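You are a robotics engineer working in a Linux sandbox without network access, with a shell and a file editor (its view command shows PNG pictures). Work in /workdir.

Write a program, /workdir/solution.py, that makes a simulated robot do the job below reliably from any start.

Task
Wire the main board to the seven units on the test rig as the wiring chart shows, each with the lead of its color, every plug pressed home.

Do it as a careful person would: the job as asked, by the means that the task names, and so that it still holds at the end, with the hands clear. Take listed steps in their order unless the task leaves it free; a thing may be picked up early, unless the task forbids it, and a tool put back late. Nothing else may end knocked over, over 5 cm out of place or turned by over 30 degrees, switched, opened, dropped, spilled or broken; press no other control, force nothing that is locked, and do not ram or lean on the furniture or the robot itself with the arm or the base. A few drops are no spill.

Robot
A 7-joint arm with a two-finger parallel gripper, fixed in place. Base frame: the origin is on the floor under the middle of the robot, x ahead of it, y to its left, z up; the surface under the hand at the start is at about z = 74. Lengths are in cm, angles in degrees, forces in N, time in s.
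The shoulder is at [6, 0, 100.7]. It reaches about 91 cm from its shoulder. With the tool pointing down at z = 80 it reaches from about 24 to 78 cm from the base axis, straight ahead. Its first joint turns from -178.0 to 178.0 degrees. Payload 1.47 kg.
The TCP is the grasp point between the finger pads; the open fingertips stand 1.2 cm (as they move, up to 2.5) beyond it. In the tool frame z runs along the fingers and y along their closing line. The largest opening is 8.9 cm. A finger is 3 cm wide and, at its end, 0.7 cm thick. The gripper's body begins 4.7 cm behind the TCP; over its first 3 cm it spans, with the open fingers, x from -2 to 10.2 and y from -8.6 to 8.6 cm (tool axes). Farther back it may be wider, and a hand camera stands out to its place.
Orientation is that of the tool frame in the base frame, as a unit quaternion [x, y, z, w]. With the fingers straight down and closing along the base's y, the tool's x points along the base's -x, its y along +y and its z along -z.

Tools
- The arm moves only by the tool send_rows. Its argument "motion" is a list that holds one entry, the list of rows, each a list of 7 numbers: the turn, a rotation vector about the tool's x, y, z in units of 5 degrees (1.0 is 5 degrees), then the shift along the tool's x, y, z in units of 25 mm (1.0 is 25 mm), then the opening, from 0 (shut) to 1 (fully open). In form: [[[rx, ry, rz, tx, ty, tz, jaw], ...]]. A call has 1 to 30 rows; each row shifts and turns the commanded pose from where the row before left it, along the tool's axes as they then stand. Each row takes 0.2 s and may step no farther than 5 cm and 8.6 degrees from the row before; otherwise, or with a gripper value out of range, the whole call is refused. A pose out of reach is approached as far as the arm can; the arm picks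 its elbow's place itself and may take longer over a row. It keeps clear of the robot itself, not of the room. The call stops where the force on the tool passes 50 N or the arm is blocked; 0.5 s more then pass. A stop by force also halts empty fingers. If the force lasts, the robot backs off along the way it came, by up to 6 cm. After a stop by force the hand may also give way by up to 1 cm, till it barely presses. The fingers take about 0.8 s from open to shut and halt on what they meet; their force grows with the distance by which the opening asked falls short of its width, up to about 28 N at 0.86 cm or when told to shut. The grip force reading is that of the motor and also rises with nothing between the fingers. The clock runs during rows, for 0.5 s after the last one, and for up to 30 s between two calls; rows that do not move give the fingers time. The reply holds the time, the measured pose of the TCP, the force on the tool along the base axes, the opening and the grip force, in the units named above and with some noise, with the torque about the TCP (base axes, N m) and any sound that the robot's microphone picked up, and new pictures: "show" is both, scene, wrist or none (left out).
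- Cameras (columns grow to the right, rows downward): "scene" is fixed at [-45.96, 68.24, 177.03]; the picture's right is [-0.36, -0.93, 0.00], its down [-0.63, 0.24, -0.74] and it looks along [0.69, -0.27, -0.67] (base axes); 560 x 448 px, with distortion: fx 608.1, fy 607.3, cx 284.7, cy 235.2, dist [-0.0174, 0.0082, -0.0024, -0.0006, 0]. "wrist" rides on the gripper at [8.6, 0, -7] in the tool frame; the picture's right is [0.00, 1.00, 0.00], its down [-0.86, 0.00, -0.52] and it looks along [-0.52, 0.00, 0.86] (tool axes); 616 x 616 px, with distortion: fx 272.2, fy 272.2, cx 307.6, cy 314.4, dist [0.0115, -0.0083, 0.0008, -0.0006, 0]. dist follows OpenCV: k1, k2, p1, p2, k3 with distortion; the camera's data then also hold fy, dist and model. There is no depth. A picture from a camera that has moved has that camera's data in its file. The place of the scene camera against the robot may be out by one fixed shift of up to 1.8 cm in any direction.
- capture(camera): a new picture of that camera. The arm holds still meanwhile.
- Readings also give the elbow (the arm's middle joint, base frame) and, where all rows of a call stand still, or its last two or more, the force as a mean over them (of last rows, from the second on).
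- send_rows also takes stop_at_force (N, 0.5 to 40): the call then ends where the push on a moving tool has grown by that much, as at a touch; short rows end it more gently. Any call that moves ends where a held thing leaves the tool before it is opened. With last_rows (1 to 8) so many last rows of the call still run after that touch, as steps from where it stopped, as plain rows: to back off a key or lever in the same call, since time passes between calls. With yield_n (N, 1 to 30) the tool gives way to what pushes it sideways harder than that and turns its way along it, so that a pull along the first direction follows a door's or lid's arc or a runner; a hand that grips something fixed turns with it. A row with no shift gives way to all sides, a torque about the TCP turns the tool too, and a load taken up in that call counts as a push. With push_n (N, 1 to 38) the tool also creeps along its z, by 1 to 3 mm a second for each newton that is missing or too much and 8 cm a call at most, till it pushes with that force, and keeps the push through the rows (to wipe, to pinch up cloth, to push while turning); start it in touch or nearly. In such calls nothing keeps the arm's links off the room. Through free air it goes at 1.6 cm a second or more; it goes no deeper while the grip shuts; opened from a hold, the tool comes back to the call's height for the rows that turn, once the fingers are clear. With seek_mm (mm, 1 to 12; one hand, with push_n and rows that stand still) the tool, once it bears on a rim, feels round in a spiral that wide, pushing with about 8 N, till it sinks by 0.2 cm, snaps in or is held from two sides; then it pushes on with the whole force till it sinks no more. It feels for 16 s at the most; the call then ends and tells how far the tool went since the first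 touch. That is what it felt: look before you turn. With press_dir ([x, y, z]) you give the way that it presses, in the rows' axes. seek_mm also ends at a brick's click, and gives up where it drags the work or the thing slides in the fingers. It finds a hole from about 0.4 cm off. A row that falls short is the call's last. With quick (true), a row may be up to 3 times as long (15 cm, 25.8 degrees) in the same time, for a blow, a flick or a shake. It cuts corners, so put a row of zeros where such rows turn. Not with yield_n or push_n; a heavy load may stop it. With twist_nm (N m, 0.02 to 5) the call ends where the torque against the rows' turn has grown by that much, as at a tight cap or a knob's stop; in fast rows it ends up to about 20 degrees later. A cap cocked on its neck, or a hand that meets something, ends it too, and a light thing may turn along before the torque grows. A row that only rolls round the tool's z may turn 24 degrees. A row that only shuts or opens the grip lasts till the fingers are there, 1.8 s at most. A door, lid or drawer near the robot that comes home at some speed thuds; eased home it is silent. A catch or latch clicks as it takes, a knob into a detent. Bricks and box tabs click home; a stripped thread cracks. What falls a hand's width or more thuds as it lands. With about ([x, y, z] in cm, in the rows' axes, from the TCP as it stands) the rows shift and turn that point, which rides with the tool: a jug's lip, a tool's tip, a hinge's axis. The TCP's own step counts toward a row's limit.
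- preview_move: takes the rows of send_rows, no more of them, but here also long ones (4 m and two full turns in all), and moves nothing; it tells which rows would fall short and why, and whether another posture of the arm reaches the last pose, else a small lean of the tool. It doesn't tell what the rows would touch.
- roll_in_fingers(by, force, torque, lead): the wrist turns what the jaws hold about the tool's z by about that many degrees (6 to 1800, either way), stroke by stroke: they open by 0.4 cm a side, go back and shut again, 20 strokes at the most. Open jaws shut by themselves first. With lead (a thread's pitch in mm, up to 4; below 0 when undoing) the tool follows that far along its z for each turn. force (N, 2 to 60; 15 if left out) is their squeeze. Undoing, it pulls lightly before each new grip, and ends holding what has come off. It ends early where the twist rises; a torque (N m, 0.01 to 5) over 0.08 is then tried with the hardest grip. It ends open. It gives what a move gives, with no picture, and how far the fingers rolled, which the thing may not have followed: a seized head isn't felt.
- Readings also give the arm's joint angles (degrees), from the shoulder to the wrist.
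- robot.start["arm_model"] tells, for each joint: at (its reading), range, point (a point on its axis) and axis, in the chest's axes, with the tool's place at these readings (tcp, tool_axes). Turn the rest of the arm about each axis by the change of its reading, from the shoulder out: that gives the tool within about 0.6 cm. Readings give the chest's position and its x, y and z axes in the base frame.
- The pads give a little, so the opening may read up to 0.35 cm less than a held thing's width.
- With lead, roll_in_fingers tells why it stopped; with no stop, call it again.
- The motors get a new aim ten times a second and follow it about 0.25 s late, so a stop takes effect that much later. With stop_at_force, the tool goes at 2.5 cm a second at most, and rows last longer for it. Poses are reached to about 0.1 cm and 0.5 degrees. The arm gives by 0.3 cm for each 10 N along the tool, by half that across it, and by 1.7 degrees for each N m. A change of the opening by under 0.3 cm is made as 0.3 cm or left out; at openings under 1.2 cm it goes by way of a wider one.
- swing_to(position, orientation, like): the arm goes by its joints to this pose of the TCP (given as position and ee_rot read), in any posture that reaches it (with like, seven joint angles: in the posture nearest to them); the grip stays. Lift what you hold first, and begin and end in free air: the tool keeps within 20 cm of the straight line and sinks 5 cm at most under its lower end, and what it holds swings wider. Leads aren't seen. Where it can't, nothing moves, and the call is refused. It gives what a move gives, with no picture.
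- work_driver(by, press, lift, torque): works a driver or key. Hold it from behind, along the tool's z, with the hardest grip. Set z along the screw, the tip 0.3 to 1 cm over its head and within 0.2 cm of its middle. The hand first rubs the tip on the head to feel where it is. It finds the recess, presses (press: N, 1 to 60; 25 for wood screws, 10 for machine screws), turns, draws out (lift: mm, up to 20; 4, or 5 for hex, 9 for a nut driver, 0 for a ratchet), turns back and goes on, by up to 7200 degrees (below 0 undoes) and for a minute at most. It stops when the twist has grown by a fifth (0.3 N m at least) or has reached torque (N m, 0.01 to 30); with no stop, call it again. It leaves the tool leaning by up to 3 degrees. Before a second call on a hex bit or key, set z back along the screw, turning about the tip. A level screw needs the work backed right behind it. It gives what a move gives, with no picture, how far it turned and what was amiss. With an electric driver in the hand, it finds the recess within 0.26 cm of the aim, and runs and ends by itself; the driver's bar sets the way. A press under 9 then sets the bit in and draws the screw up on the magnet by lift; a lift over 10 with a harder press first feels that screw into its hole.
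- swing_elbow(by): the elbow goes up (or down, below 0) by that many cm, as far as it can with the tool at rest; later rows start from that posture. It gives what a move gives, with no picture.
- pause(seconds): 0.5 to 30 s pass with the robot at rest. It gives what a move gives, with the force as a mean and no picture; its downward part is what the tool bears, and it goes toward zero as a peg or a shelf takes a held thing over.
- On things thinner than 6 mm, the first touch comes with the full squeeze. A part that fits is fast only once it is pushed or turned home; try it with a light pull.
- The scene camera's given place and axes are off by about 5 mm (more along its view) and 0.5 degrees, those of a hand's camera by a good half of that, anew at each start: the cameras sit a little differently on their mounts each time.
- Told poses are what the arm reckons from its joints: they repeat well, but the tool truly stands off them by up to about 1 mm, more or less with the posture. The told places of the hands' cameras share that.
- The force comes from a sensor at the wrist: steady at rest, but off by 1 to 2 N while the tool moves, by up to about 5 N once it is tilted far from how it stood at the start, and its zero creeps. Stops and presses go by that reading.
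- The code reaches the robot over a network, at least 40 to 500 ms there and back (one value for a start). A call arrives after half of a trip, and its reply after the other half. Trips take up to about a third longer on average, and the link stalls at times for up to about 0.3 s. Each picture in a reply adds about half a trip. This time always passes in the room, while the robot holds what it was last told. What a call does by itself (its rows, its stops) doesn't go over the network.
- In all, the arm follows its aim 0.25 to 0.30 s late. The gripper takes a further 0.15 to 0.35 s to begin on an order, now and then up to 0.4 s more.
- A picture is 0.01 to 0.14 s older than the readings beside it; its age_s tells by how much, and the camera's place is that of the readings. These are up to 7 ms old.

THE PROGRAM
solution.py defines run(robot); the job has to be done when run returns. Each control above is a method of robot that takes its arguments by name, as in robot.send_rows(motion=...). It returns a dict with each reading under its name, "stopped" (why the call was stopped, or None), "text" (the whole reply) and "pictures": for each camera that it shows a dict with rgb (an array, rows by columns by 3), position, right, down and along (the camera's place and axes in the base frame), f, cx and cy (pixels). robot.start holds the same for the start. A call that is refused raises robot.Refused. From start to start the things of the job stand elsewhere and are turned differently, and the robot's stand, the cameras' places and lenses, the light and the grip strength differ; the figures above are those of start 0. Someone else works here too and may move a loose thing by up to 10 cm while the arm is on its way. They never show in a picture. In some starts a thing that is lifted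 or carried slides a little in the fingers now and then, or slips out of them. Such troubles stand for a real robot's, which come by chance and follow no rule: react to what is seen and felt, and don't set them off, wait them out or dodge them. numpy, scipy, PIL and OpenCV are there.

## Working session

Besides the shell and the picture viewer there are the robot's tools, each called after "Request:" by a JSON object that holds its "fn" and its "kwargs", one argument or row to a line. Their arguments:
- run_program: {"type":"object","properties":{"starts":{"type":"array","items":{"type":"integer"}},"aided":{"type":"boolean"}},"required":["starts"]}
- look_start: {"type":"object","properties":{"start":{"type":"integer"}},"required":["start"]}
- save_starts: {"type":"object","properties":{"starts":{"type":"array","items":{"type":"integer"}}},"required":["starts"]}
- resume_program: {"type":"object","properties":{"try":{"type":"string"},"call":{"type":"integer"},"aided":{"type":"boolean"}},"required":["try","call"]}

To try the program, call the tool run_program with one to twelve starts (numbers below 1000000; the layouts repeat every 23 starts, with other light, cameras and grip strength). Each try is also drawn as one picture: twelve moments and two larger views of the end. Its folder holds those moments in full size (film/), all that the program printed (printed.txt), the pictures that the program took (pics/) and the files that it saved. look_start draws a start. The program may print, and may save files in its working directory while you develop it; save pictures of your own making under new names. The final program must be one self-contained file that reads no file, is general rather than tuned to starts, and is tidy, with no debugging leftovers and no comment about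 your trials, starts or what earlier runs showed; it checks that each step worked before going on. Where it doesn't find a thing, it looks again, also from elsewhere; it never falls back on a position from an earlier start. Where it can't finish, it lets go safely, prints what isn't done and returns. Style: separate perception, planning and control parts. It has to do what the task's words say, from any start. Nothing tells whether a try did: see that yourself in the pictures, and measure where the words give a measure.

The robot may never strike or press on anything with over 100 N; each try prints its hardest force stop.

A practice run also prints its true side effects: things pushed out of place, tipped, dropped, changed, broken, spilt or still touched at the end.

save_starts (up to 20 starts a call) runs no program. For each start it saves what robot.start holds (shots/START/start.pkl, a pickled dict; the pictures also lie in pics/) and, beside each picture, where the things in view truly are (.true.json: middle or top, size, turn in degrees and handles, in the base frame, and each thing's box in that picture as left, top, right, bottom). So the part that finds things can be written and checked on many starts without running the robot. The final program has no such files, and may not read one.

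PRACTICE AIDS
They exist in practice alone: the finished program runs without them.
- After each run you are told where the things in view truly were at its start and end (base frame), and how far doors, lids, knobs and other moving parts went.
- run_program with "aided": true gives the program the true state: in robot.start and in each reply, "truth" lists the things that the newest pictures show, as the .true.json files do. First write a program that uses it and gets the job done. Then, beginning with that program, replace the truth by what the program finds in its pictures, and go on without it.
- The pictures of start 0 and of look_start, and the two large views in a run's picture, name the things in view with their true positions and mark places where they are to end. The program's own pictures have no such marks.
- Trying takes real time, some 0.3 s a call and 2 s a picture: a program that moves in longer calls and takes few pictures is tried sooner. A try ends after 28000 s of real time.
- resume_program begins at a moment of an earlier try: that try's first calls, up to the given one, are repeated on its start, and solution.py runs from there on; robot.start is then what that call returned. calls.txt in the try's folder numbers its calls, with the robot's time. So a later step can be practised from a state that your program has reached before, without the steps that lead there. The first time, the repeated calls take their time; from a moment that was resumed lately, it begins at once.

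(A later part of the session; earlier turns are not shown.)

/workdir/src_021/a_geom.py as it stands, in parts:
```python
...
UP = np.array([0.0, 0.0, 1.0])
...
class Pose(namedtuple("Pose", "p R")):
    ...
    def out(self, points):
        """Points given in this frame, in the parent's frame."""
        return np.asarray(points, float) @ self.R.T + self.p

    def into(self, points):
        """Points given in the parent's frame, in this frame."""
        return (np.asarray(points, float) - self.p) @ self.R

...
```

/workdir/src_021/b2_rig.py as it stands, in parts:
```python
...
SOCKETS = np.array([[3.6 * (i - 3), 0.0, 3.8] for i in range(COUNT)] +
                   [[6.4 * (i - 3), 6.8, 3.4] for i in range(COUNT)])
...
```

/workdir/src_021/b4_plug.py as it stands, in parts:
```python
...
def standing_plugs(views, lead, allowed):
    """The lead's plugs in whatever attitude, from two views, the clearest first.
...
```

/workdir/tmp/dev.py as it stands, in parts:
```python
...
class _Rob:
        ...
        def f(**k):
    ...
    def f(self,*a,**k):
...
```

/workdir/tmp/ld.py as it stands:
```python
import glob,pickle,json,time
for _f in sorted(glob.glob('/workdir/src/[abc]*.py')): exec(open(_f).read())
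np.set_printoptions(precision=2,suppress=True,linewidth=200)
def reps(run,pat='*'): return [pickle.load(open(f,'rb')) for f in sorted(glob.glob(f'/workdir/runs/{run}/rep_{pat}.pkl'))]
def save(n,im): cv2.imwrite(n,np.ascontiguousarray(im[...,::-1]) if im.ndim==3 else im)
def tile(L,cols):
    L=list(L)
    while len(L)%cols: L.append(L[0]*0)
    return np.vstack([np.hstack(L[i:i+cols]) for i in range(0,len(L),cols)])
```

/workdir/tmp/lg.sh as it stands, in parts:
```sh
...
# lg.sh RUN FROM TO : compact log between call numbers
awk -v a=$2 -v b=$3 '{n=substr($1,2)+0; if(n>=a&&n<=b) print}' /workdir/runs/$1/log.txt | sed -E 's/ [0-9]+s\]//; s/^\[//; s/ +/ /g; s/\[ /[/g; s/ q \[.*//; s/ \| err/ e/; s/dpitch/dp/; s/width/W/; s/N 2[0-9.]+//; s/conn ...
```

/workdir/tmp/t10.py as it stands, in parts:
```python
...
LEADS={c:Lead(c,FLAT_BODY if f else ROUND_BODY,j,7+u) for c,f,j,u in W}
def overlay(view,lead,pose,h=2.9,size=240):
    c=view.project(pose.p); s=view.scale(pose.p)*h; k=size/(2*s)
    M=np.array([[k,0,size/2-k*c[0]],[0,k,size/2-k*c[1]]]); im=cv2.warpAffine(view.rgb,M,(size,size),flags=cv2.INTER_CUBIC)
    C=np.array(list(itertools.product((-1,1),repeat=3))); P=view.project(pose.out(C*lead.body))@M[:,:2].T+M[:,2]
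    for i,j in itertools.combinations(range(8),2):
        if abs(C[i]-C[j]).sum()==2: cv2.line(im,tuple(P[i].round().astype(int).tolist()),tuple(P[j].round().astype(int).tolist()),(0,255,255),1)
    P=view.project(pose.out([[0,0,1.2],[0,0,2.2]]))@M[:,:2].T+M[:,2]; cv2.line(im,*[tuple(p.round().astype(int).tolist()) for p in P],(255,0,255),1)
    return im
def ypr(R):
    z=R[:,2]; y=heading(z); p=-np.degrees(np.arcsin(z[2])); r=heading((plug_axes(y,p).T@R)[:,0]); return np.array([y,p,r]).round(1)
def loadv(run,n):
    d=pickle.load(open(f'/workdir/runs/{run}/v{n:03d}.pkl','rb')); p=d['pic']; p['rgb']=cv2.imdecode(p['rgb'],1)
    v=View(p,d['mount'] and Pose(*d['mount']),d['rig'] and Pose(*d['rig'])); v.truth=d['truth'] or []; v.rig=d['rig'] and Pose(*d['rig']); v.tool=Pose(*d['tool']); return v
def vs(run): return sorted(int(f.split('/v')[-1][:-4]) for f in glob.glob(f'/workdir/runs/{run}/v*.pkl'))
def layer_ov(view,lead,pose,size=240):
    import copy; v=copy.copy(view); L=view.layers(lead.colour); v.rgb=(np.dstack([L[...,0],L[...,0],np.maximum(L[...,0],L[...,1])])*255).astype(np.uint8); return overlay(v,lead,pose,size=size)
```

Request:
{"fn": "run_program", "kwargs": {
  "starts": [0,1,2,3,4,5,6,7,8,9,10,11],
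  "aided": true
}}

```text
start 0: the program ran to its end; ended at 2110 s after 888 calls; force stops 0; side effects: none; picture: runs/021_start0/film.png
truly, at the start (base frame, cm): red lead middle [69.5, 5.9, 74.5]; red plug middle [56.2, 0.6, 74.7], turned -69.0 degrees; red plug middle [82.9, 10.9, 74.7], turned -70.0 degrees; blue lead middle [30.5, 61.0, 74.8]; blue plug middle [19.9, 51.4, 74.7], turned -48.0 degrees; blue plug middle [41.2, 70.5, 74.7], turned -48.0 degrees; white lead middle [29.2, 43.5, 74.3]; white plug middle [19.3, 33.2, 74.6], turned -44.0 degrees; white plug middle [39.3, 53.6, 74.6], turned -44.0 degrees; yellow lead middle [78.6, 9.6, 74.3]; yellow plug middle [68.1, -0.2, 74.7], turned -47.0 degrees; yellow plug middle [89.1, 19.3, 74.7], turned -47.0 degrees; purple lead middle [75.2, -2.2, 74.3]; purple plug middle [64.6, -11.8, 74.6], turned -48.0 degrees; purple plug middle [85.8, 7.3, 74.6], turned -48.0 degrees; orange lead middle [29.3, 52.8, 74.3]
truly, at the end (base frame, cm): red lead middle [50.9, 22.3, 80.7]; red plug middle [46.7, 13.1, 74.9], turned 27.0 degrees; red plug middle [47.1, 30.3, 79.0], turned 44.0 degrees; blue lead middle [30.5, 61.0, 74.8]; blue plug middle [19.9, 51.4, 74.7], turned -48.0 degrees; blue plug middle [41.2, 70.5, 74.7], turned -48.0 degrees; white lead middle [46.9, 28.4, 81.2]; white plug middle [45.1, 35.8, 76.8], turned 127.0 degrees; white plug middle [54.6, 22.8, 79.1], turned 45.0 degrees; yellow lead middle [54.2, 31.2, 84.0]; yellow plug middle [57.0, 30.1, 78.6], turned 45.0 degrees; yellow plug middle [52.0, 25.2, 79.0], turned 107.0 degrees; purple lead middle [57.7, 28.3, 82.7]; purple plug middle [61.5, 25.6, 78.7], turned 45.0 degrees; purple plug middle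 [49.7, 27.8, 79.1], turned 46.0 degrees; orange lead middle [29.3, 52.8, 74.3]
white lead: the free white plug cannot be taken
white lead: the fingers did not close squarely on the white plug
time cap
seated 8 time 2109.9

start 1: the program ran to its end; ended at 1204 s after 640 calls; force stops 0; side effects: none; picture: runs/021_start1/film.png
truly, at the start (base frame, cm): red lead middle [49.6, -47.3, 74.3]; red plug middle [35.3, -48.5, 74.7], turned -86.0 degrees; red plug middle [63.9, -46.3, 74.7], turned -86.0 degrees; blue lead middle [51.1, 23.2, 74.3]; blue plug middle [36.9, 24.9, 74.7], turned -97.0 degrees; blue plug middle [65.3, 21.4, 74.7], turned -97.0 degrees; white lead middle [45.7, 14.4, 74.3]; white plug middle [31.4, 15.2, 74.6], turned -94.0 degrees; white plug middle [60.0, 13.3, 74.6], turned -94.0 degrees; yellow lead middle [46.0, -41.7, 74.3]; yellow plug middle [31.7, -42.0, 74.7], turned -89.0 degrees; yellow plug middle [60.3, -41.6, 74.7], turned -89.0 degrees; purple lead middle [50.9, -55.7, 74.3]; purple plug middle [36.7, -54.6, 74.6], turned -95.0 degrees; purple plug middle [65.2, -57.1, 74.6], turned -95.0 degrees; orange lead middle [42.2, 20.7, 74.3]
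truly, at the end (base frame, cm): red lead middle [48.3, 1.6, 81.4]; red plug middle [51.6, 5.2, 78.6], turned 0.0 degrees; red plug middle [44.7, -6.7, 79.0], turned 2.0 degrees; blue lead middle [48.9, 0.0, 83.6]; blue plug middle [51.6, -1.2, 78.6], turned 1.0 degrees; blue plug middle [44.6, -3.2, 79.0], turned 1.0 degrees; white lead middle [48.1, -9.8, 82.8]; white plug middle [51.6, -7.6, 78.6], turned 0.0 degrees; white plug middle [44.7, -17.6, 79.0], turned 1.0 degrees; yellow lead middle [50.5, -11.8, 84.9]; yellow plug middle [51.6, -14.0, 78.6], turned 0.0 degrees; yellow plug middle [44.7, -14.0, 79.0], turned 60.0 degrees; purple lead middle [50.3, -16.7, 84.8]; purple plug middle [51.6, -20.4, 78.7], turned 0.0 degrees; purple plug middle [44.8, -10.4, 79.0], turned 0.0 degrees; orange lead middle [48.0, -27.8, 83.1]
seated 14 time 1203.9

start 2: the program ran to its end; ended at 2100 s after 1359 calls; force stops 0; side effects: none; picture: runs/021_start2/film.png
truly, at the start (base frame, cm): red lead middle [51.7, -40.1, 74.3]; red plug middle [37.4, -40.8, 74.7], turned -88.0 degrees; red plug middle [66.0, -39.6, 74.7], turned -88.0 degrees; blue lead middle [52.8, 21.8, 74.3]; blue plug middle [38.6, 20.4, 74.7], turned -85.0 degrees; blue plug middle [67.1, 23.1, 74.7], turned -85.0 degrees; white lead middle [46.7, 17.9, 74.3]; white plug middle [32.6, 15.6, 74.6], turned -81.0 degrees; white plug middle [60.8, 20.0, 74.6], turned -81.0 degrees; yellow lead middle [44.5, -34.2, 74.3]; yellow plug middle [30.2, -32.7, 74.7], turned -96.0 degrees; yellow plug middle [58.7, -35.9, 74.7], turned -96.0 degrees; purple lead middle [45.3, -51.4, 74.3]; purple plug middle [31.3, -48.3, 74.6], turned -103.0 degrees; purple plug middle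 [59.2, -54.7, 74.6], turned -103.0 degrees; orange lead middle [41.1, 27.3, 74.3]
truly, at the end (base frame, cm): red lead middle [48.3, 6.6, 80.1]; red plug middle [51.6, 10.2, 78.6], turned 1.0 degrees; red plug middle [44.6, -1.9, 79.0], turned 1.0 degrees; blue lead middle [48.9, 5.1, 83.5]; blue plug middle [51.6, 3.8, 78.6], turned 0.0 degrees; blue plug middle [44.6, 1.8, 79.0], turned 1.0 degrees; white lead middle [51.1, -10.7, 84.5]; white plug middle [53.5, -17.1, 78.6], turned -78.0 degrees; white plug middle [51.4, -2.7, 78.7], turned 0.0 degrees; yellow lead middle [34.5, -8.7, 74.7]; yellow plug middle [33.0, -21.5, 75.0], turned -32.0 degrees; yellow plug middle [31.2, 3.6, 75.0], turned -15.0 degrees; purple lead middle [49.2, -11.5, 84.7]; purple plug middle [51.5, -15.5, 78.6], turned 0.0 degrees; purple plug middle [44.6, -5.3, 79.1], turned 0.0 degrees; orange lead middle [49.2, -23.5, 81.3]
orange lead: the plug did not go into its socket
orange lead: the plug did not go into its socket
yellow lead: the free yellow plug cannot be taken
yellow lead: the free yellow plug cannot be taken
time cap
seated 12 time 2100.3

start 3: the program ran to its end; ended at 1290 s after 738 calls; force stops 0; side effects: none; picture: runs/021_start3/film.png
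truly, at the start (base frame, cm): red lead middle [58.5, -53.3, 74.5]; red plug middle [44.9, -57.2, 74.7], turned -84.0 degrees; red plug middle [70.5, -45.8, 74.7], turned -48.0 degrees; blue lead middle [65.2, 26.6, 74.3]; blue plug middle [50.9, 25.6, 74.7], turned -86.0 degrees; blue plug middle [79.5, 27.5, 74.7], turned -86.0 degrees; white lead middle [51.1, 11.7, 74.3]; white plug middle [37.4, 7.5, 74.6], turned -73.0 degrees; white plug middle [64.8, 15.7, 74.6], turned -73.0 degrees; yellow lead middle [53.7, -41.0, 74.3]; yellow plug middle [39.5, -43.1, 74.7], turned -82.0 degrees; yellow plug middle [67.9, -39.1, 74.7], turned -82.0 degrees; purple lead middle [56.9, -51.3, 74.3]; purple plug middle [42.8, -49.6, 74.6], turned -93.0 degrees; purple plug middle [70.8, -53.7, 74.6], turned -94.0 degrees; orange lead middle [52.0, 19.2, 74.3]
truly, at the end (base frame, cm): red lead middle [59.9, 0.6, 80.8]; red plug middle [61.5, 5.2, 78.6], turned -90.0 degrees; red plug middle [54.7, -6.7, 79.0], turned 91.0 degrees; blue lead middle [58.5, 1.7, 83.8]; blue plug middle [61.5, -1.2, 78.6], turned 0.0 degrees; blue plug middle [54.7, -3.1, 79.0], turned 2.0 degrees; white lead middle [59.6, -15.5, 82.1]; white plug middle [61.5, -7.6, 78.6], turned 180.0 degrees; white plug middle [54.7, -17.6, 79.0], turned 0.0 degrees; yellow lead middle [60.8, -16.3, 83.1]; yellow plug middle [54.7, -14.0, 79.0], turned -91.0 degrees; yellow plug middle [61.5, -14.0, 78.6], turned 90.0 degrees; purple lead middle [61.1, -15.2, 82.3]; purple plug middle [61.6, -20.4, 78.7], turned 0.0 degrees; purple plug middle [54.6, -10.4, 79.0], turned 1.0 degrees; orange lead middle [59.3, -27.1, 81.9]
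green lead: no plug of the green lead can be taken
white lead: the fingers did not close squarely on the white plug
yellow lead: something is in the way of the yellow plug
seated 14 time 1289.5

start 4: the program ran to its end; ended at 1562 s after 885 calls; force stops 0; side effects: none; picture: runs/021_start4/film.png
truly, at the start (base frame, cm): red lead middle [49.3, -46.4, 74.3]; red plug middle [35.0, -47.6, 74.7], turned -85.0 degrees; red plug middle [63.6, -45.3, 74.7], turned -85.0 degrees; blue lead middle [56.0, 21.9, 74.3]; blue plug middle [41.8, 22.9, 74.7], turned -94.0 degrees; blue plug middle [70.3, 20.8, 74.7], turned -94.0 degrees; white lead middle [52.1, 14.6, 74.4]; white plug middle [37.9, 15.7, 74.6], turned -96.0 degrees; white plug middle [66.2, 12.7, 74.6], turned -98.0 degrees; yellow lead middle [49.9, -39.7, 74.3]; yellow plug middle [35.6, -39.6, 74.7], turned -91.0 degrees; yellow plug middle [64.2, -40.0, 74.7], turned -91.0 degrees; purple lead middle [54.7, -51.6, 74.3]; purple plug middle [40.5, -53.9, 74.6], turned -81.0 degrees; purple plug middle [68.8, -49.5, 74.6], turned -81.0 degrees; orange lead middle [58.6, 15.9, 74.4]
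truly, at the end (base frame, cm): red lead middle [53.1, 1.8, 80.8]; red plug middle [56.5, 5.2, 78.6], turned 1.0 degrees; red plug middle [49.7, -6.7, 79.0], turned 1.0 degrees; blue lead middle [51.9, -0.3, 85.4]; blue plug middle [56.4, -1.2, 78.6], turned 2.0 degrees; blue plug middle [49.6, -3.1, 79.0], turned -1.0 degrees; white lead middle [52.7, -13.8, 84.0]; white plug middle [49.7, -17.6, 79.0], turned -179.0 degrees; white plug middle [56.5, -7.5, 78.6], turned 0.0 degrees; yellow lead middle [54.0, -16.6, 85.2]; yellow plug middle [56.5, -14.0, 78.6], turned -180.0 degrees; yellow plug middle [49.7, -14.0, 79.0], turned 90.0 degrees; purple lead middle [54.6, -17.2, 84.9]; purple plug middle [56.6, -20.5, 78.7], turned 1.0 degrees; purple plug middle [49.6, -10.4, 79.0], turned 1.0 degrees; orange lead middle [55.4, -26.3, 81.3]
green lead: the arm was stopped: stopped in row 6: the held thing left the tool; the commanded pose is now the measured one
green lead: the plug did not go into its socket
green lead: the green plug is not where it was
yellow lead: the plug did not go into its socket
seated 14 time 1561.8

start 5: the program ran to its end; ended at 2035 s after 1293 calls; force stops 1, the hardest at 50 N; side effects: none; picture: runs/021_start5/film.png
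truly, at the start (base frame, cm): red lead middle [56.1, -47.1, 74.3]; red plug middle [42.6, -42.7, 74.7], turned -102.0 degrees; red plug middle [69.3, -52.5, 74.7], turned -108.0 degrees; blue lead middle [53.6, 20.0, 74.3]; blue plug middle [39.3, 19.9, 74.7], turned -90.0 degrees; blue plug middle [67.9, 19.9, 74.7], turned -90.0 degrees; white lead middle [57.9, 8.4, 74.3]; white plug middle [43.6, 7.8, 74.6], turned -88.0 degrees; white plug middle [72.2, 8.7, 74.6], turned -88.0 degrees; yellow lead middle [60.8, -47.2, 74.5]; yellow plug middle [46.6, -48.6, 74.7], turned -86.0 degrees; yellow plug middle [75.0, -45.1, 74.7], turned -79.0 degrees; purple lead middle [52.2, -58.1, 74.3]; purple plug middle [37.9, -58.8, 74.6], turned -88.0 degrees; purple plug middle [66.5, -57.6, 74.6], turned -88.0 degrees; orange lead middle [58.4, 15.4, 74.3]
truly, at the end (base frame, cm): red lead middle [58.6, -3.4, 81.0]; red plug middle [61.6, 0.2, 78.6], turned 0.0 degrees; red plug middle [54.7, -11.8, 79.0], turned 0.0 degrees; blue lead middle [59.7, -4.1, 83.9]; blue plug middle [61.6, -6.2, 78.6], turned 0.0 degrees; blue plug middle [54.7, -8.2, 79.0], turned 0.0 degrees; white lead middle [57.8, -15.4, 80.8]; white plug middle [61.6, -12.6, 78.7], turned 0.0 degrees; white plug middle [54.6, -22.6, 79.1], turned 0.0 degrees; yellow lead middle [58.8, -22.5, 80.6]; yellow plug middle [60.9, -18.7, 78.9], turned -180.0 degrees; yellow plug middle [54.7, -18.9, 79.0], turned 119.0 degrees; purple lead middle [60.4, -19.1, 80.1]; purple plug middle [54.8, -15.4, 79.1], turned 1.0 degrees; purple plug middle [61.5, -25.4, 78.6], turned -180.0 degrees; orange lead middle [58.0, -32.8, 82.6]
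purple lead: the purple plug is not where it was
purple lead: the plug did not go into its socket
purple lead: the purple plug is not where it was
purple lead: something is in the way of the purple plug
purple lead: something is in the way of the purple plug
purple lead: something is in the way of the purple plug
yellow plug: the arm was stopped: stopped in row 3: the force on the tool passed its limit at 50 N (the readings are from after the stop); the commanded pose is now the measured one
yellow plug: the fingers did not close squarely on the yellow plug
yellow plug: something is in the way of the fingers
seated 14 time 2034.4

start 6: the program ran to its end; ended at 1748 s after 1108 calls; force stops 0; side effects: none; picture: runs/021_start6/film.png
truly, at the start (base frame, cm): red lead middle [58.1, -50.7, 74.3]; red plug middle [44.3, -47.0, 74.7], turned -105.0 degrees; red plug middle [71.9, -54.6, 74.7], turned -105.0 degrees; blue lead middle [58.0, 29.3, 74.3]; blue plug middle [43.9, 32.1, 74.7], turned -101.0 degrees; blue plug middle [72.0, 26.4, 74.7], turned -101.0 degrees; white lead middle [48.5, 12.9, 74.3]; white plug middle [34.3, 10.6, 74.6], turned -81.0 degrees; white plug middle [62.6, 15.0, 74.6], turned -82.0 degrees; yellow lead middle [55.7, -42.9, 74.3]; yellow plug middle [41.8, -39.4, 74.7], turned -105.0 degrees; yellow plug middle [69.5, -46.6, 74.7], turned -105.0 degrees; purple lead middle [51.3, -57.4, 74.3]; purple plug middle [37.0, -58.1, 74.6], turned -88.0 degrees; purple plug middle [65.6, -56.9, 74.6], turned -88.0 degrees; orange lead middle [59.4, 17.6, 74.3]
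truly, at the end (base frame, cm): red lead middle [53.4, 1.6, 81.2]; red plug middle [56.6, 5.2, 78.6], turned 0.0 degrees; red plug middle [49.7, -6.7, 79.0], turned 1.0 degrees; blue lead middle [54.0, 0.6, 83.4]; blue plug middle [56.6, -1.2, 78.6], turned -1.0 degrees; blue plug middle [49.6, -3.2, 79.0], turned 1.0 degrees; white lead middle [53.9, -10.1, 81.0]; white plug middle [49.7, -17.6, 79.0], turned -179.0 degrees; white plug middle [56.5, -7.6, 78.6], turned -179.0 degrees; yellow lead middle [56.1, -12.2, 82.4]; yellow plug middle [56.5, -14.0, 78.6], turned -90.0 degrees; yellow plug middle [49.7, -14.0, 79.0], turned 91.0 degrees; purple lead middle [55.2, -14.1, 80.0]; purple plug middle [49.7, -10.4, 79.0], turned -180.0 degrees; purple plug middle [56.6, -20.3, 78.7], turned 179.0 degrees; orange lead middle [55.3, -25.7, 81.1]
seated 14 time 1747.8

start 7: the program ran to its end; ended at 2103 s after 1230 calls; force stops 0; side effects: none; picture: runs/021_start7/film.png
truly, at the start (base frame, cm): red lead middle [65.7, -41.0, 74.3]; red plug middle [51.4, -39.7, 74.7], turned -96.0 degrees; red plug middle [79.9, -42.6, 74.7], turned -96.0 degrees; blue lead middle [50.6, 30.6, 74.3]; blue plug middle [36.3, 30.8, 74.7], turned -91.0 degrees; blue plug middle [64.9, 30.2, 74.7], turned -91.0 degrees; white lead middle [56.7, 17.8, 74.3]; white plug middle [42.9, 14.1, 74.6], turned -75.0 degrees; white plug middle [70.6, 21.3, 74.6], turned -75.0 degrees; yellow lead middle [54.9, -37.4, 74.3]; yellow plug middle [40.7, -36.2, 74.7], turned -95.0 degrees; yellow plug middle [69.2, -38.8, 74.7], turned -95.0 degrees; purple lead middle [54.4, -49.1, 74.3]; purple plug middle [40.2, -50.7, 74.6], turned -84.0 degrees; purple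 plug middle [68.6, -47.6, 74.6], turned -84.0 degrees; orange lead middle [65.0, 23.8, 74.3]
truly, at the end (base frame, cm): red lead middle [58.4, 6.6, 80.9]; red plug middle [61.6, 10.2, 78.6], turned 0.0 degrees; red plug middle [54.7, -1.8, 79.0], turned 0.0 degrees; blue lead middle [56.3, 4.7, 85.5]; blue plug middle [61.4, 3.8, 78.6], turned 1.0 degrees; blue plug middle [54.6, 1.9, 79.1], turned -1.0 degrees; white lead middle [56.1, -4.4, 81.2]; white plug middle [61.3, -2.6, 78.7], turned 1.0 degrees; white plug middle [54.6, -12.4, 79.1], turned 0.0 degrees; yellow lead middle [60.4, -11.8, 84.2]; yellow plug middle [54.6, -9.0, 79.0], turned -92.0 degrees; yellow plug middle [61.6, -9.0, 78.6], turned 0.0 degrees; purple lead middle [59.5, -11.5, 84.9]; purple plug middle [61.5, -15.4, 78.6], turned 0.0 degrees; purple plug middle [54.7, -5.4, 79.0], turned 2.0 degrees; orange lead middle [59.9, -22.3, 80.7]
white lead: the arm finds no way on with the plug
red lead: the plug did not go into its socket
green plug: the plug did not go into its socket
green lead: the free green plug cannot be taken
time cap
seated 13 time 2102.7

start 8: the program ran to its end; ended at 2102 s after 1131 calls; force stops 0; side effects: none; picture: runs/021_start8/film.png
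truly, at the start (base frame, cm): red lead middle [52.5, -52.5, 74.3]; red plug middle [38.1, -52.5, 74.7], turned -91.0 degrees; red plug middle [66.8, -52.8, 74.7], turned -91.0 degrees; blue lead middle [55.5, 20.6, 74.3]; blue plug middle [41.2, 21.5, 74.7], turned -94.0 degrees; blue plug middle [69.8, 19.6, 74.7], turned -94.0 degrees; white lead middle [53.9, 6.7, 74.3]; white plug middle [39.9, 3.9, 74.6], turned -79.0 degrees; white plug middle [68.0, 9.4, 74.6], turned -79.0 degrees; yellow lead middle [60.5, -46.8, 74.3]; yellow plug middle [46.1, -46.2, 74.7], turned -93.0 degrees; yellow plug middle [74.7, -47.6, 74.7], turned -93.0 degrees; purple lead middle [53.0, -58.5, 74.3]; purple plug middle [38.7, -57.2, 74.6], turned -95.0 degrees; purple plug middle [67.2, -59.9, 74.6], turned -95.0 degrees; orange lead middle [58.9, 12.8, 74.3]
truly, at the end (base frame, cm): red lead middle [58.2, -3.4, 81.0]; red plug middle [61.6, 0.2, 78.6], turned 0.0 degrees; red plug middle [54.7, -11.8, 79.0], turned 1.0 degrees; blue lead middle [57.1, -5.3, 85.2]; blue plug middle [61.4, -6.2, 78.6], turned 3.0 degrees; blue plug middle [54.6, -8.1, 79.0], turned 1.0 degrees; white lead middle [59.3, -16.9, 81.4]; white plug middle [61.6, -12.6, 78.7], turned 0.0 degrees; white plug middle [54.7, -22.7, 79.0], turned 0.0 degrees; yellow lead middle [61.3, -21.0, 81.4]; yellow plug middle [61.6, -19.0, 78.6], turned -90.0 degrees; yellow plug middle [54.7, -19.0, 79.0], turned 117.0 degrees; purple lead middle [61.3, -19.6, 82.0]; purple plug middle [61.6, -25.4, 78.7], turned 0.0 degrees; purple plug middle [54.6, -15.4, 79.0], turned 2.0 degrees; orange lead middle [59.5, -32.8, 81.1]
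white lead: the plug did not go into its socket
white lead: the free white plug cannot be taken
white lead: the fingers did not close squarely on the white plug
time cap
seated 13 time 2101.9

start 9: the program ran to its end; ended at 2111 s after 726 calls; force stops 0; side effects: none; picture: runs/021_start9/film.png
truly, at the start (base frame, cm): red lead middle [74.9, 1.0, 74.3]; red plug middle [64.0, -8.4, 74.7], turned -50.0 degrees; red plug middle [85.9, 10.1, 74.7], turned -50.0 degrees; blue lead middle [33.6, 53.6, 74.8]; blue plug middle [20.9, 46.7, 74.9], turned -63.0 degrees; blue plug middle [46.0, 60.7, 74.7], turned -59.0 degrees; white lead middle [33.9, 44.5, 74.3]; white plug middle [27.9, 31.6, 74.6], turned -17.0 degrees; white plug middle [41.1, 56.7, 74.6], turned -26.0 degrees; yellow lead middle [78.3, 9.6, 74.3]; yellow plug middle [67.3, 0.4, 74.7], turned -50.0 degrees; yellow plug middle [89.3, 18.7, 74.7], turned -50.0 degrees; purple lead middle [82.0, 0.3, 74.3]; purple plug middle [72.3, -10.3, 74.6], turned -43.0 degrees; purple plug middle [91.7, 10.7, 74.6], turned -43.0 degrees; orange lead middle [25.2, 49.9, 74.3]
truly, at the end (base frame, cm): red lead middle [74.9, 1.0, 74.3]; red plug middle [64.0, -8.4, 74.7], turned -50.0 degrees; red plug middle [85.9, 10.1, 74.7], turned -50.0 degrees; blue lead middle [33.3, 53.9, 74.8]; blue plug middle [20.9, 46.7, 74.9], turned -61.0 degrees; blue plug middle [45.9, 60.8, 74.7], turned -65.0 degrees; white lead middle [51.4, 34.8, 82.3]; white plug middle [52.3, 34.7, 78.7], turned 45.0 degrees; white plug middle [54.6, 26.1, 78.0], turned 31.0 degrees; yellow lead middle [78.3, 9.6, 74.3]; yellow plug middle [67.3, 0.4, 74.7], turned -50.0 degrees; yellow plug middle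 [89.3, 18.7, 74.7], turned -50.0 degrees; purple lead middle [57.4, 29.0, 83.6]; purple plug middle [61.5, 25.5, 78.7], turned 45.0 degrees; purple plug middle [49.6, 27.8, 79.0], turned 45.0 degrees; orange lead middle [25.2, 49.9, 74.3]
white lead: the white plug is not where it was
white lead: the free white plug cannot be taken
white lead: the fingers did not close squarely on the white plug
time cap
seated 5 time 2111.2

start 10: the program ran to its end; ended at 1687 s after 901 calls; force stops 1, the hardest at 50 N; side effects: none; picture: runs/021_start10/film.png
truly, at the start (base frame, cm): red lead middle [50.4, -52.3, 74.3]; red plug middle [36.1, -51.1, 74.7], turned -95.0 degrees; red plug middle [64.7, -53.7, 74.7], turned -95.0 degrees; blue lead middle [54.8, 20.6, 74.3]; blue plug middle [40.5, 21.3, 74.7], turned -93.0 degrees; blue plug middle [69.1, 19.7, 74.7], turned -93.0 degrees; white lead middle [51.1, 7.4, 74.3]; white plug middle [36.8, 7.4, 74.6], turned -91.0 degrees; white plug middle [65.4, 7.0, 74.6], turned -91.0 degrees; yellow lead middle [41.4, -47.1, 74.3]; yellow plug middle [27.2, -45.4, 74.7], turned -97.0 degrees; yellow plug middle [55.6, -49.0, 74.7], turned -97.0 degrees; purple lead middle [49.2, -58.8, 74.3]; purple plug middle [35.4, -55.1, 74.6], turned -106.0 degrees; purple plug middle [62.9, -62.8, 74.6], turned -106.0 degrees; orange lead middle [45.4, 14.9, 74.3]
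truly, at the end (base frame, cm): red lead middle [48.3, -3.4, 81.2]; red plug middle [51.5, 0.2, 78.6], turned 0.0 degrees; red plug middle [44.7, -11.7, 79.0], turned 1.0 degrees; blue lead middle [49.0, -4.5, 83.4]; blue plug middle [51.6, -6.2, 78.6], turned 0.0 degrees; blue plug middle [44.6, -8.2, 79.0], turned 1.0 degrees; white lead middle [48.4, -14.8, 81.9]; white plug middle [51.7, -12.6, 78.7], turned 0.0 degrees; white plug middle [44.7, -22.6, 79.0], turned 0.0 degrees; yellow lead middle [50.5, -16.7, 84.8]; yellow plug middle [51.6, -19.0, 78.6], turned 0.0 degrees; yellow plug middle [44.7, -19.0, 79.0], turned 61.0 degrees; purple lead middle [51.6, -19.5, 83.4]; purple plug middle [51.6, -25.4, 78.7], turned 0.0 degrees; purple plug middle [44.7, -15.3, 79.1], turned 0.0 degrees; orange lead middle [48.2, -32.7, 83.3]
green lead: the arm finds no way on with the plug
white lead: the arm was stopped: stopped in row 4: the force on the tool passed its limit at 50 N (the readings are from after the stop); the commanded pose is now the measured one
white lead: the arm finds no way on with the plug
seated 14 time 1686.2

start 11: the program ran to its end; ended at 1267 s after 763 calls; force stops 0; side effects: none; picture: runs/021_start11/film.png
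truly, at the start (base frame, cm): red lead middle [66.1, -37.4, 74.3]; red plug middle [52.1, -40.2, 74.7], turned -80.0 degrees; red plug middle [80.2, -34.9, 74.7], turned -79.0 degrees; blue lead middle [69.2, 31.0, 74.3]; blue plug middle [54.9, 30.7, 74.7], turned -89.0 degrees; blue plug middle [83.5, 31.1, 74.7], turned -89.0 degrees; white lead middle [62.2, 20.8, 74.3]; white plug middle [48.1, 18.7, 74.6], turned -82.0 degrees; white plug middle [76.4, 22.7, 74.6], turned -82.0 degrees; yellow lead middle [56.4, -38.0, 74.5]; yellow plug middle [42.2, -36.1, 74.7], turned -98.0 degrees; yellow plug middle [70.5, -40.1, 74.7], turned -98.0 degrees; purple lead middle [58.4, -44.7, 74.3]; purple plug middle [44.1, -45.5, 74.6], turned -87.0 degrees; purple plug middle [72.7, -44.1, 74.6], turned -87.0 degrees; orange lead middle [68.5, 24.4, 74.3]
truly, at the end (base frame, cm): red lead middle [63.4, 6.8, 81.1]; red plug middle [66.6, 10.2, 78.6], turned 0.0 degrees; red plug middle [59.7, -1.8, 79.0], turned 0.0 degrees; blue lead middle [64.5, 6.0, 83.5]; blue plug middle [66.6, 3.8, 78.6], turned 0.0 degrees; blue plug middle [59.7, 1.8, 79.0], turned 0.0 degrees; white lead middle [63.8, -4.6, 81.3]; white plug middle [66.6, -2.6, 78.6], turned 0.0 degrees; white plug middle [59.8, -12.5, 79.1], turned 0.0 degrees; yellow lead middle [64.4, -12.5, 83.7]; yellow plug middle [66.5, -9.0, 78.6], turned 179.0 degrees; yellow plug middle [59.6, -9.0, 79.0], turned 88.0 degrees; purple lead middle [65.1, -11.1, 83.2]; purple plug middle [66.6, -15.4, 78.7], turned 0.0 degrees; purple plug middle [59.7, -5.4, 79.0], turned 0.0 degrees; orange lead middle [63.4, -21.4, 82.7]
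seated 14 time 1266.8
```

```bash
cd /workdir; python tmp/ev.py 021_start{0,1,2,3,4,5,6,7,8,9,10,11}; for s in 0 1 2 3 4 5 6 7 8 9 10 11; do grep -h "check" runs/021_start$s/log.txt | tail -1 | sed -E 's/ q[0-9.-]+ h/ /g; s/0\.0\//\//g' | cut -c1-330; done
```

```text
start0 34.grAlay grA:68/0 grB:60/-90 puA:68/-180 puB:48/-90 whA:68/-180 whB:47/-90x22 463.whBHOOK yeA:62/-120 yeB:60/-90r reA:68/-180 585.reAPOP 620.whBnone 669.whB!cannot_be_taken 685.whBnone 718.whB!squarely 738.whBnone
start1 grA:68/0 grB:58/-180 puA:68/-180 puB:48/-90 whA:68/-180r whB:62/-90x3 yeA:62/-120 yeB:60/-90 reA:68/-180 reB:53/-90r blA:68/-180 462.blBpv blB:49/-90 orA:68/0 orB:59/-90
start2 grA:68/0x2r grB:57/-180 puA:68/-180 puB:50/-90rr whA:62/-180 whB:62/-180x7 yeA:56/-120r yeB:53/-90 reA:68/-180 reB:48/-90 blA:68/-180 blB:50/-90 orA:68/0x2 626.orBIN(66/-90,x2) 646.orB!not_go 950.orBlay orB:55/-90rr 999.orBPOP 1029.yeBnone 1084.yeB!cannot_be_taken 1103.yeBnone 1159.yeB!cannot_be_taken 1177.yeBnone 1235.yeBOVER 1247.P3 1247.lay 1248.POP,POP
start3 20.grA!can_be_taken grA:68/0 grB:54/-180 puA:68/-180 puB:49/-90r whA:56/-180 229.whB!squarely whB:62/-180 281.yeA!in_the_way 303.yeAlay yeA:68/-90 yeB:58/-90 reA:68/-180 reB:57/-90 476.blAlay blA:68/-180 blB:61/-90 orA:62/0 orB:57/-90
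start4 30.grAlay grA:62/0 94.grB!left_the_tool 133.grB!not_go 156.grBlay 168.grB!not_where grB:55/-180x2rr puA:68/-180 puB:53/-90r whA:56/-180 whB:62/-180r 449.yeA!not_go yeA:68/-90 yeB:61/-90 reA:68/-180 reB:56/-90x2rrrr blA:68/-180 blB:48/-90 709.blBHOOK orA:56/0 orB:60/-90
start5 31.grAlay grA:68/0 grB:57/-180x3 152.puAlay puA:68/-180x4 238.puB!not_where 306.puB!not_go 322.puB!not_where 337.puB!in_the_way 345.puBnogrip 345.puBOVER 356.P2 356.lay 357.POP puA:68/-90r 431.puB!in_the_way 466.puBlay puB:62/-90x3 whA:62/-180 whB:50/-90 yeA:62/-60r yeB:60/-90rrrr reA:68/-180 reB:49/-90r blA:68/-180x2r blB:61/-90 orA:68/0 orB:54/-90 964.P10 965.POP 998.IN(54/-90,x2) 1050.IN(54/-90,x4) 1105.!limit_at_50 1136.!squarely 1161.!in_the_way
start6 30.grAlay grA:62/0 grB:55/-90 130.puAlay puA:68/-180 puB:62/-180x2rrrr whA:62/-180 267.whAHOOK whB:53/-90x22 yeA:68/-90r 541.yeBnone yeB:55/-90 reA:68/-180 reB:50/-90 blA:68/-180 blB:62/-90 orA:68/0 orB:49/-90 834.P2 835.POP :49/-90x3 890.P10 891.POP :49/-90x4rrrr 948.P10 949.POP :49/-90x5 981.P2 982.POP :49/-90x6rrr
start7 grA:68/0r grB:56/-180 puA:68/-180 puB:47/-90rrrr whA:62/-180 214.whBpv 229.whB!no_way_on whB:59/-90 286.yeAlay yeA:68/-90 yeB:60/-90 416.reAIN(68/-180,x1) 466.reAIN(68/-180,x3) 521.reA!not_go reA:68/-180 reB:49/-90 blA:68/-180 blB:49/-90r 682.blBHOOK orA:68/0 orB:54/-90 791.P1 792.POP 824.IN(54/-90,x2) :54/-90x3 872.P12 873.POP :54/-90x4 907.P5 908.POP 936.IN(54/-90,x5) 976.!not_go 992.P1 993.POP :54/-90x8r 1046.grBnone 1097.grB!cannot_be_taken 1113.grBnone
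start8 grA:68/0 grB:53/-180x3 puA:68/-180 puB:51/-90r whA:62/-180 459.whB!not_go 472.whBnogrip 472.whB!cannot_be_taken 479.whBnogrip 479.whBOVER 490.P4 490.lay 491.POP whA:68/-180 557.whBnogrip 567.whB!squarely 576.whBnogrip 585.whBlay whB:53/-90 yeA:62/-60 yeB:58/-90 reA:68/-180 reB:49/-90 blA:68/-180 blB:49/-90 920.orAIN(68/0,x1) orA:68/0x2 orB:57/-90r 1016.whBnone
start9 31.grAlay grA:68/0 grB:58/-90 puA:68/-180 puB:49/-90r 213.whAlay whA:68/-180 270.whB!not_where 288.whBnone 360.whBPOP whB:58/-180x7 433.whBHOOK 469.whBnone 518.whB!cannot_be_taken 539.whBnone 587.whB!squarely 603.whBnone
start10 35.grA!no_way_on grA:68/0x5 grB:55/-180x6 puA:68/-180 puB:52/-90r 276.whAnogrip 382.whA!limit_at_50 whA:56/-180 450.whB!no_way_on whB:57/-90 yeA:62/-120x3 yeB:59/-90 reA:68/-180 reB:49/-90r blA:68/-180 blB:61/-90r orA:68/0 orB:62/-90r
start11 30.grAlay grA:68/0 grB:59/-90 puA:68/-180 puB:49/-90 212.whAlay whA:68/-180 whB:68/-180 295.whBHOOK yeA:68/-90 yeB:52/-90 reA:56/-180 reB:62/-90 blA:68/-180 blB:65/-90r orA:68/0 orB:59/-90 607.orBHOOK 647.P9 648.POP :59/-90x2
[604 1147s] check reJ 0.10(/3) puJ 0.18(0.1/6) puU 0.03(0.1/3) yeJ 0.00(/3) yeU 0.26(/4) whJ 0.08(0.1/5) whU -0.21 grJ 0.13 grU -0.10 | proud [] out [0, 6, 7, 8, 9, 12]
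[580 1204s] check blJ -0.05(/4) blU -0.09(/3) reJ 0.01(/3) reU -0.17(/3) puJ 0.00(/2) puU -0.02(0.1/4) yeJ -0.06(/0) yeU 0.12(/3) whJ -0.04(/1) whU 0.01(/2) grJ 0.03 grU -0.27 orJ -0.05 orU -0.06 | proud [] out []
[1012 1715s] check blJ 0.06(/4) blU 0.11(/3) reJ 0.07(/3) reU -0.04(/3) puJ 0.13(0.1/4) puU 0.07(/2) yeJ 0.13(0.1/3) yeU 0.05 whJ -0.05(/2) whU 0.03(/1) grJ 0.12 grU 0.04 orJ 0.01 orU 0.01 | proud [] out [10]
[661 1290s] check blJ 0.11(/4) blU -0.06(/1) reJ 0.11(/2) reU 0.08(/0) puJ 0.15(/2) puU 0.12(0.1/3) yeJ 0.08(/1) yeU -0.06(/1) whJ -0.06(/1) whU -0.09(/1) grJ 0.17 grU -0.07 orJ 0.13 orU 0.07 | proud [] out []
[805 1562s] check blJ -0.02(/4) blU -0.22(/2) reJ 0.03(/3) reU -0.15(/0) puJ 0.04(/2) puU -0.01(0.1/5) yeJ -0.06(/0) yeU -0.11(/0) whJ -0.12(/1) whU 0.02(/2) grJ 0.07 grU -0.12 orJ -0.04 orU -0.02 | proud [] out []
[1180 2034s] check blJ 0.11(/2) blU -0.02(/4) reJ 0.12(/1) reU 0.04(/3) puJ 0.07(0.1/4) puU 0.19(/1) yeJ 0.06(/2) yeU 0.16(0.3/50) whJ 0.08(0.1/4) whU 0.13(0.1/4) grJ 0.09 grU -0.13 orJ 0.03 orU 0.06 | proud [] out []
[1019 1748s] check blJ 0.03(/4) blU 0.01(/3) reJ -0.00(/2) reU -0.18(/3) puJ -0.06(/0) puU -0.12(0.1/4) yeJ -0.03(/2) yeU 0.12(/2) whJ -0.18(/1) whU -0.17(/1) grJ 0.02 grU -0.09 orJ -0.05 orU 0.09 | proud [] out []
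[1028 1931s] check blJ 0.11(0.1/4) blU -0.17(/2) reJ 0.08(/2) reU -0.03(/2) puJ 0.01(/1) puU -0.04(/1) yeJ 0.02(/2) yeU 0.04(/2) whJ 0.06(0.1/6) whU 0.16(0.1/5) grJ 0.35 grU -0.14 orJ -0.01 orU 0.09 | proud [] out [5]
[997 1883s] check blJ -0.08(/4) blU -0.29(/3) reJ -0.06(/1) reU -0.22(/3) puJ -0.05(/2) puU 0.03(0.1/5) yeJ -0.11(/0) yeU 0.03(/2) whJ -0.14(/3) whU 0.15(0.1/5) grJ 0.02 grU -0.19 orJ -0.06 orU -0.10 | proud [] out [9]
[453 1168s] check puJ 0.01(/0) puU 0.03(0.1/3) whJ -1.19 whU 0.14(0.1/5) grJ 0.06 grU -0.19 | proud [] out [0, 1, 3, 4, 6, 7, 8, 10, 12]
[829 1686s] check blJ 0.10(/4) blU 0.00(/4) reJ 0.12(/2) reU -0.07(/2) puJ 0.10(0.1/4) puU 0.15(0.1/5) yeJ 0.01(/0) yeU -0.04(/3) whJ 0.05(/0) whU 0.19(0.1/6) grJ 0.11 grU -0.10 orJ 0.08 orU 0.05 | proud [] out []
[689 1267s] check blJ -0.02(/1) blU -0.10(/2) reJ -0.01(/2) reU -0.04(/3) puJ 0.02(/1) puU -0.00(0.1/5) yeJ -0.11(/2) yeU -0.06(/1) whJ 0.11(0.1/7) whU 0.09(/3) grJ 0.03 grU -0.05 orJ -0.03 orU 0.04 | proud [] out []
```

```bash
cd /workdir && for s in 0 1 2 3 4 5 6 7 8 9 10 11; do echo "-- $s"; awk '/== connect_other_end white/{p=1} p&&/inspect|grasped|carried|HOME|SETBACK/{print; if(/HOME|SETBACK/) exit}' runs/021_start$s/log.txt | sed -E 's/^\[[0-9]+ [0-9]+s\] +//; s/ +/ /g; s/\[ /[/g; s/N 2[0-9.]+//; s/ q \[.*//' | cut -c1-130; done
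```

```text
-- 0
inspect white [19.5 -8.6 1.6] [-96. 8. 93.] h 0.4 | err [0.08 0.26 -0.14] dpitch 14
grasped lean 47 w 1.2 open 2.8 tipx -0.42 width 1.25  | err [-0.47 0.16 -0.03] dpitch 2
carried side 270 w 1.25 | err [-0.35 0.14 0.07] dpitch -3
HOME off [0.54 0.01 0.02]
-- 1
inspect white [20.4 -8.4 1.2] [-89. 16. -103.] h 0.0 | err [0.02 -0.01 -0.07] dpitch 6
grasped lean 62 w 1.2 open 2.8 tipx -0.60 width 1.2  | err [0.02 -0.12 0. ] dpitch 6
carried side -90 w 1.2 | err [0.06 0.02 0. ] dpitch -5
HOME off [0.09 0.05 0.06]
-- 2
inspect white [19.9 -11.8 0.6] [-73. -0. 0.] h 0.0 | err [0.1 0.04 -0.02] dpitch 6
grasped lean 62 w 1.8 open 3.4 tipx -0.34 width 1.83  | err [-0. 0.23 -0.04] dpitch 2
carried side 180 w 1.83 | err [-0.01 -0.09 0.46] dpitch -5
HOME off [0.11 0.09 -0.4 ]
-- 3
inspect white [18.7 -9.4 1.5] [-98. -1. 94.] h 0.5 | err [0.1 0.29 -0.17] dpitch 14
SETBACK grasp the fingers did not close squarely on the white plug w 1.88
-- 4
inspect white [21.1 -11.2 0.6] [-68. -0. 0.] h 0.0 | err [0.2 -0.05 0. ] dpitch 8
grasped lean 62 w 1.8 open 3.4 tipx -0.27 width 1.84  | err [0. -0.02 -0.04] dpitch 1
carried side 180 w 1.8 | err [-0.08 -0.02 0.53] dpitch -1
HOME off [0.02 0.2 -0.18]
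-- 5
inspect white [13.7 -13. 1. ] [-111. 1. 94.] h 0.0 | err [0.03 0.07 0.09] dpitch -1
grasped lean 50 w 1.2 open 2.1 tipx -0.39 width 1.19  | err [-0. -0.09 0.02] dpitch -2
carried side -90 w 1.19 | err [0.08 -0.01 0.08] dpitch -3
HOME off [0.01 -0.04 -0.15]
-- 6
inspect white [18.4 -8.9 1.5] [-100. 4. 93.] h 0.6 | err [0.01 0.38 -0.17] dpitch 14
grasped lean 53 w 1.2 open 2.8 tipx -0.63 width 1.24  | err [-0.37 0.06 0.03] dpitch 10
carried side -90 w 1.2 | err [-0.47 -0.01 -0.05] dpitch -7
HOME off [0.46 -0.01 0.1 ]
-- 7
inspect white [19.3 -8.3 1.1] [-89. 5. -99.] h 0.0 | err [0.04 0.03 0.05] dpitch 3
grasped lean 53 w 1.2 open 2.8 tipx -0.35 width 1.21  | err [0.02 -0.03 -0.05] dpitch 3
SETBACK carry the arm finds no way on with the plug w 1.21
-- 8
inspect white [20.1 -8.6 1.8] [-91. 9. 97.] h 0.7 | err [0.12 0.45 -0.18] dpitch 15
grasped lean 47 w 1.2 open 2.8 tipx -0.37 width 1.28  | err [-0.58 0.15 -0.01] dpitch 6
carried side -90 w 1.24 | err [-0.77 -0.04 0.01] dpitch -4
SETBACK peck the plug did not go into its socket w 1.2
-- 9
inspect white [19.4 -9.5 1.3] [-136. 24. 63.] h 0.0 | err [0.11 -0.66 0.12] dpitch 51
SETBACK grasp the white plug is not where it was w 2.81
-- 10
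inspect white [16.1 -10.6 1.3] [-109. 17. 95.] h 0.0 | err [-0.05 0.02 0.15] dpitch -2
grasped lean 56 w 1.2 open 2.8 tipx -1.11 width 1.23  | err [-0.04 -0.05 0.05] dpitch -4
SETBACK carry the arm finds no way on with the plug w 1.23
-- 11
inspect white [18.3 -8.7 1.9] [135. 61. -5.] h 0.0 | err [-0.12 0.1 0.04] dpitch 1
grasped lean 68 w 1.8 open 3.4 tipx -0.83 width 1.83  | err [-0.17 0.15 0.12] dpitch -2
carried side 180 w 1.83 | err [0.01 0.04 0.04] dpitch -2
HOME off [0.07 0.04 0.01]
```

```bash
cd /workdir && cat > tmp/t72.py <<'EOF'
exec(open('/workdir/tmp/t10.py').read())
import sys,re
L=[]
for a in sys.argv[1:]:
    run,col,n=a.split(':'); lead=LEADS[col]; V=[k for k in vs(run) if k<=int(n)][-2:]; views=[loadv(run,k) for k in V]; rig=views[0].rig
    t=time.time(); F=standing_plugs(views,lead,lambda p,v:True)
    T=[np.array(x['centre']) for x in views[1].truth if x['name']==col+' plug']
    F=[f for f in F if min(np.linalg.norm(rig.out(SOCKETS)+UP-f.p,axis=1))>1.5]
    P=F[0]; tt=min(T,key=lambda c:np.linalg.norm(c-P.p)) if T else P.p; print(a,rig.into(P.p),ypr(rig.R.T@P.R),P.into(tt),[rig.into(v.camera.p).round() for v in views])
    L+=[overlay(v,lead,P,h=4,size=230) for v in views]+[layer_ov(v,lead,P,size=230) for v in views[:1]]
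save('/workdir/tmp/a.png',tile(L,6))
EOF
for s in 0 3 6 8 9 2; do awk -v s=$s '/== connect_other_end white/{p=1} p&&/inspect/{print "021_start" s ":white:" substr($1,2); exit}' runs/021_start$s/log.txt; done > tmp/args.txt; python tmp/t72.py $(cat tmp/args.txt)
```

```text
021_start0:white:250 [19.55 -8.56  1.58] [-95.5   8.1  93.3] [ 0.08  0.26 -0.14] [array([ 11., -26.,  17.]), array([ 21., -16.,  22.])]
021_start3:white:218 [18.65 -9.38  1.53] [-97.6  -0.8  94.3] [ 0.1   0.29 -0.17] [array([ 11., -25.,  17.]), array([ 20., -16.,  22.])]
021_start6:white:278 [18.35 -8.88  1.45] [-99.6   4.3  92.8] [ 0.01  0.38 -0.17] [array([ 11., -26.,  17.]), array([ 20., -16.,  22.])]
021_start8:white:240 [20.13 -8.61  1.77] [-91.2   8.9  97.3] [ 0.12  0.45 -0.18] [array([ 11., -25.,  17.]), array([ 20., -16.,  21.])]
021_start9:white:264 [19.36 -9.47  1.31] [-135.8   23.6   63.5] [ 0.11 -0.66  0.12] [array([ 11., -25.,  17.]), array([ 20., -16.,  22.])]
021_start2:white:217 [ 19.92 -11.76   0.63] [-73.2  -0.    0. ] [ 0.1   0.04 -0.02] [array([ 26., -16.,  20.]), array([ 10., -18.,  20.])]
```

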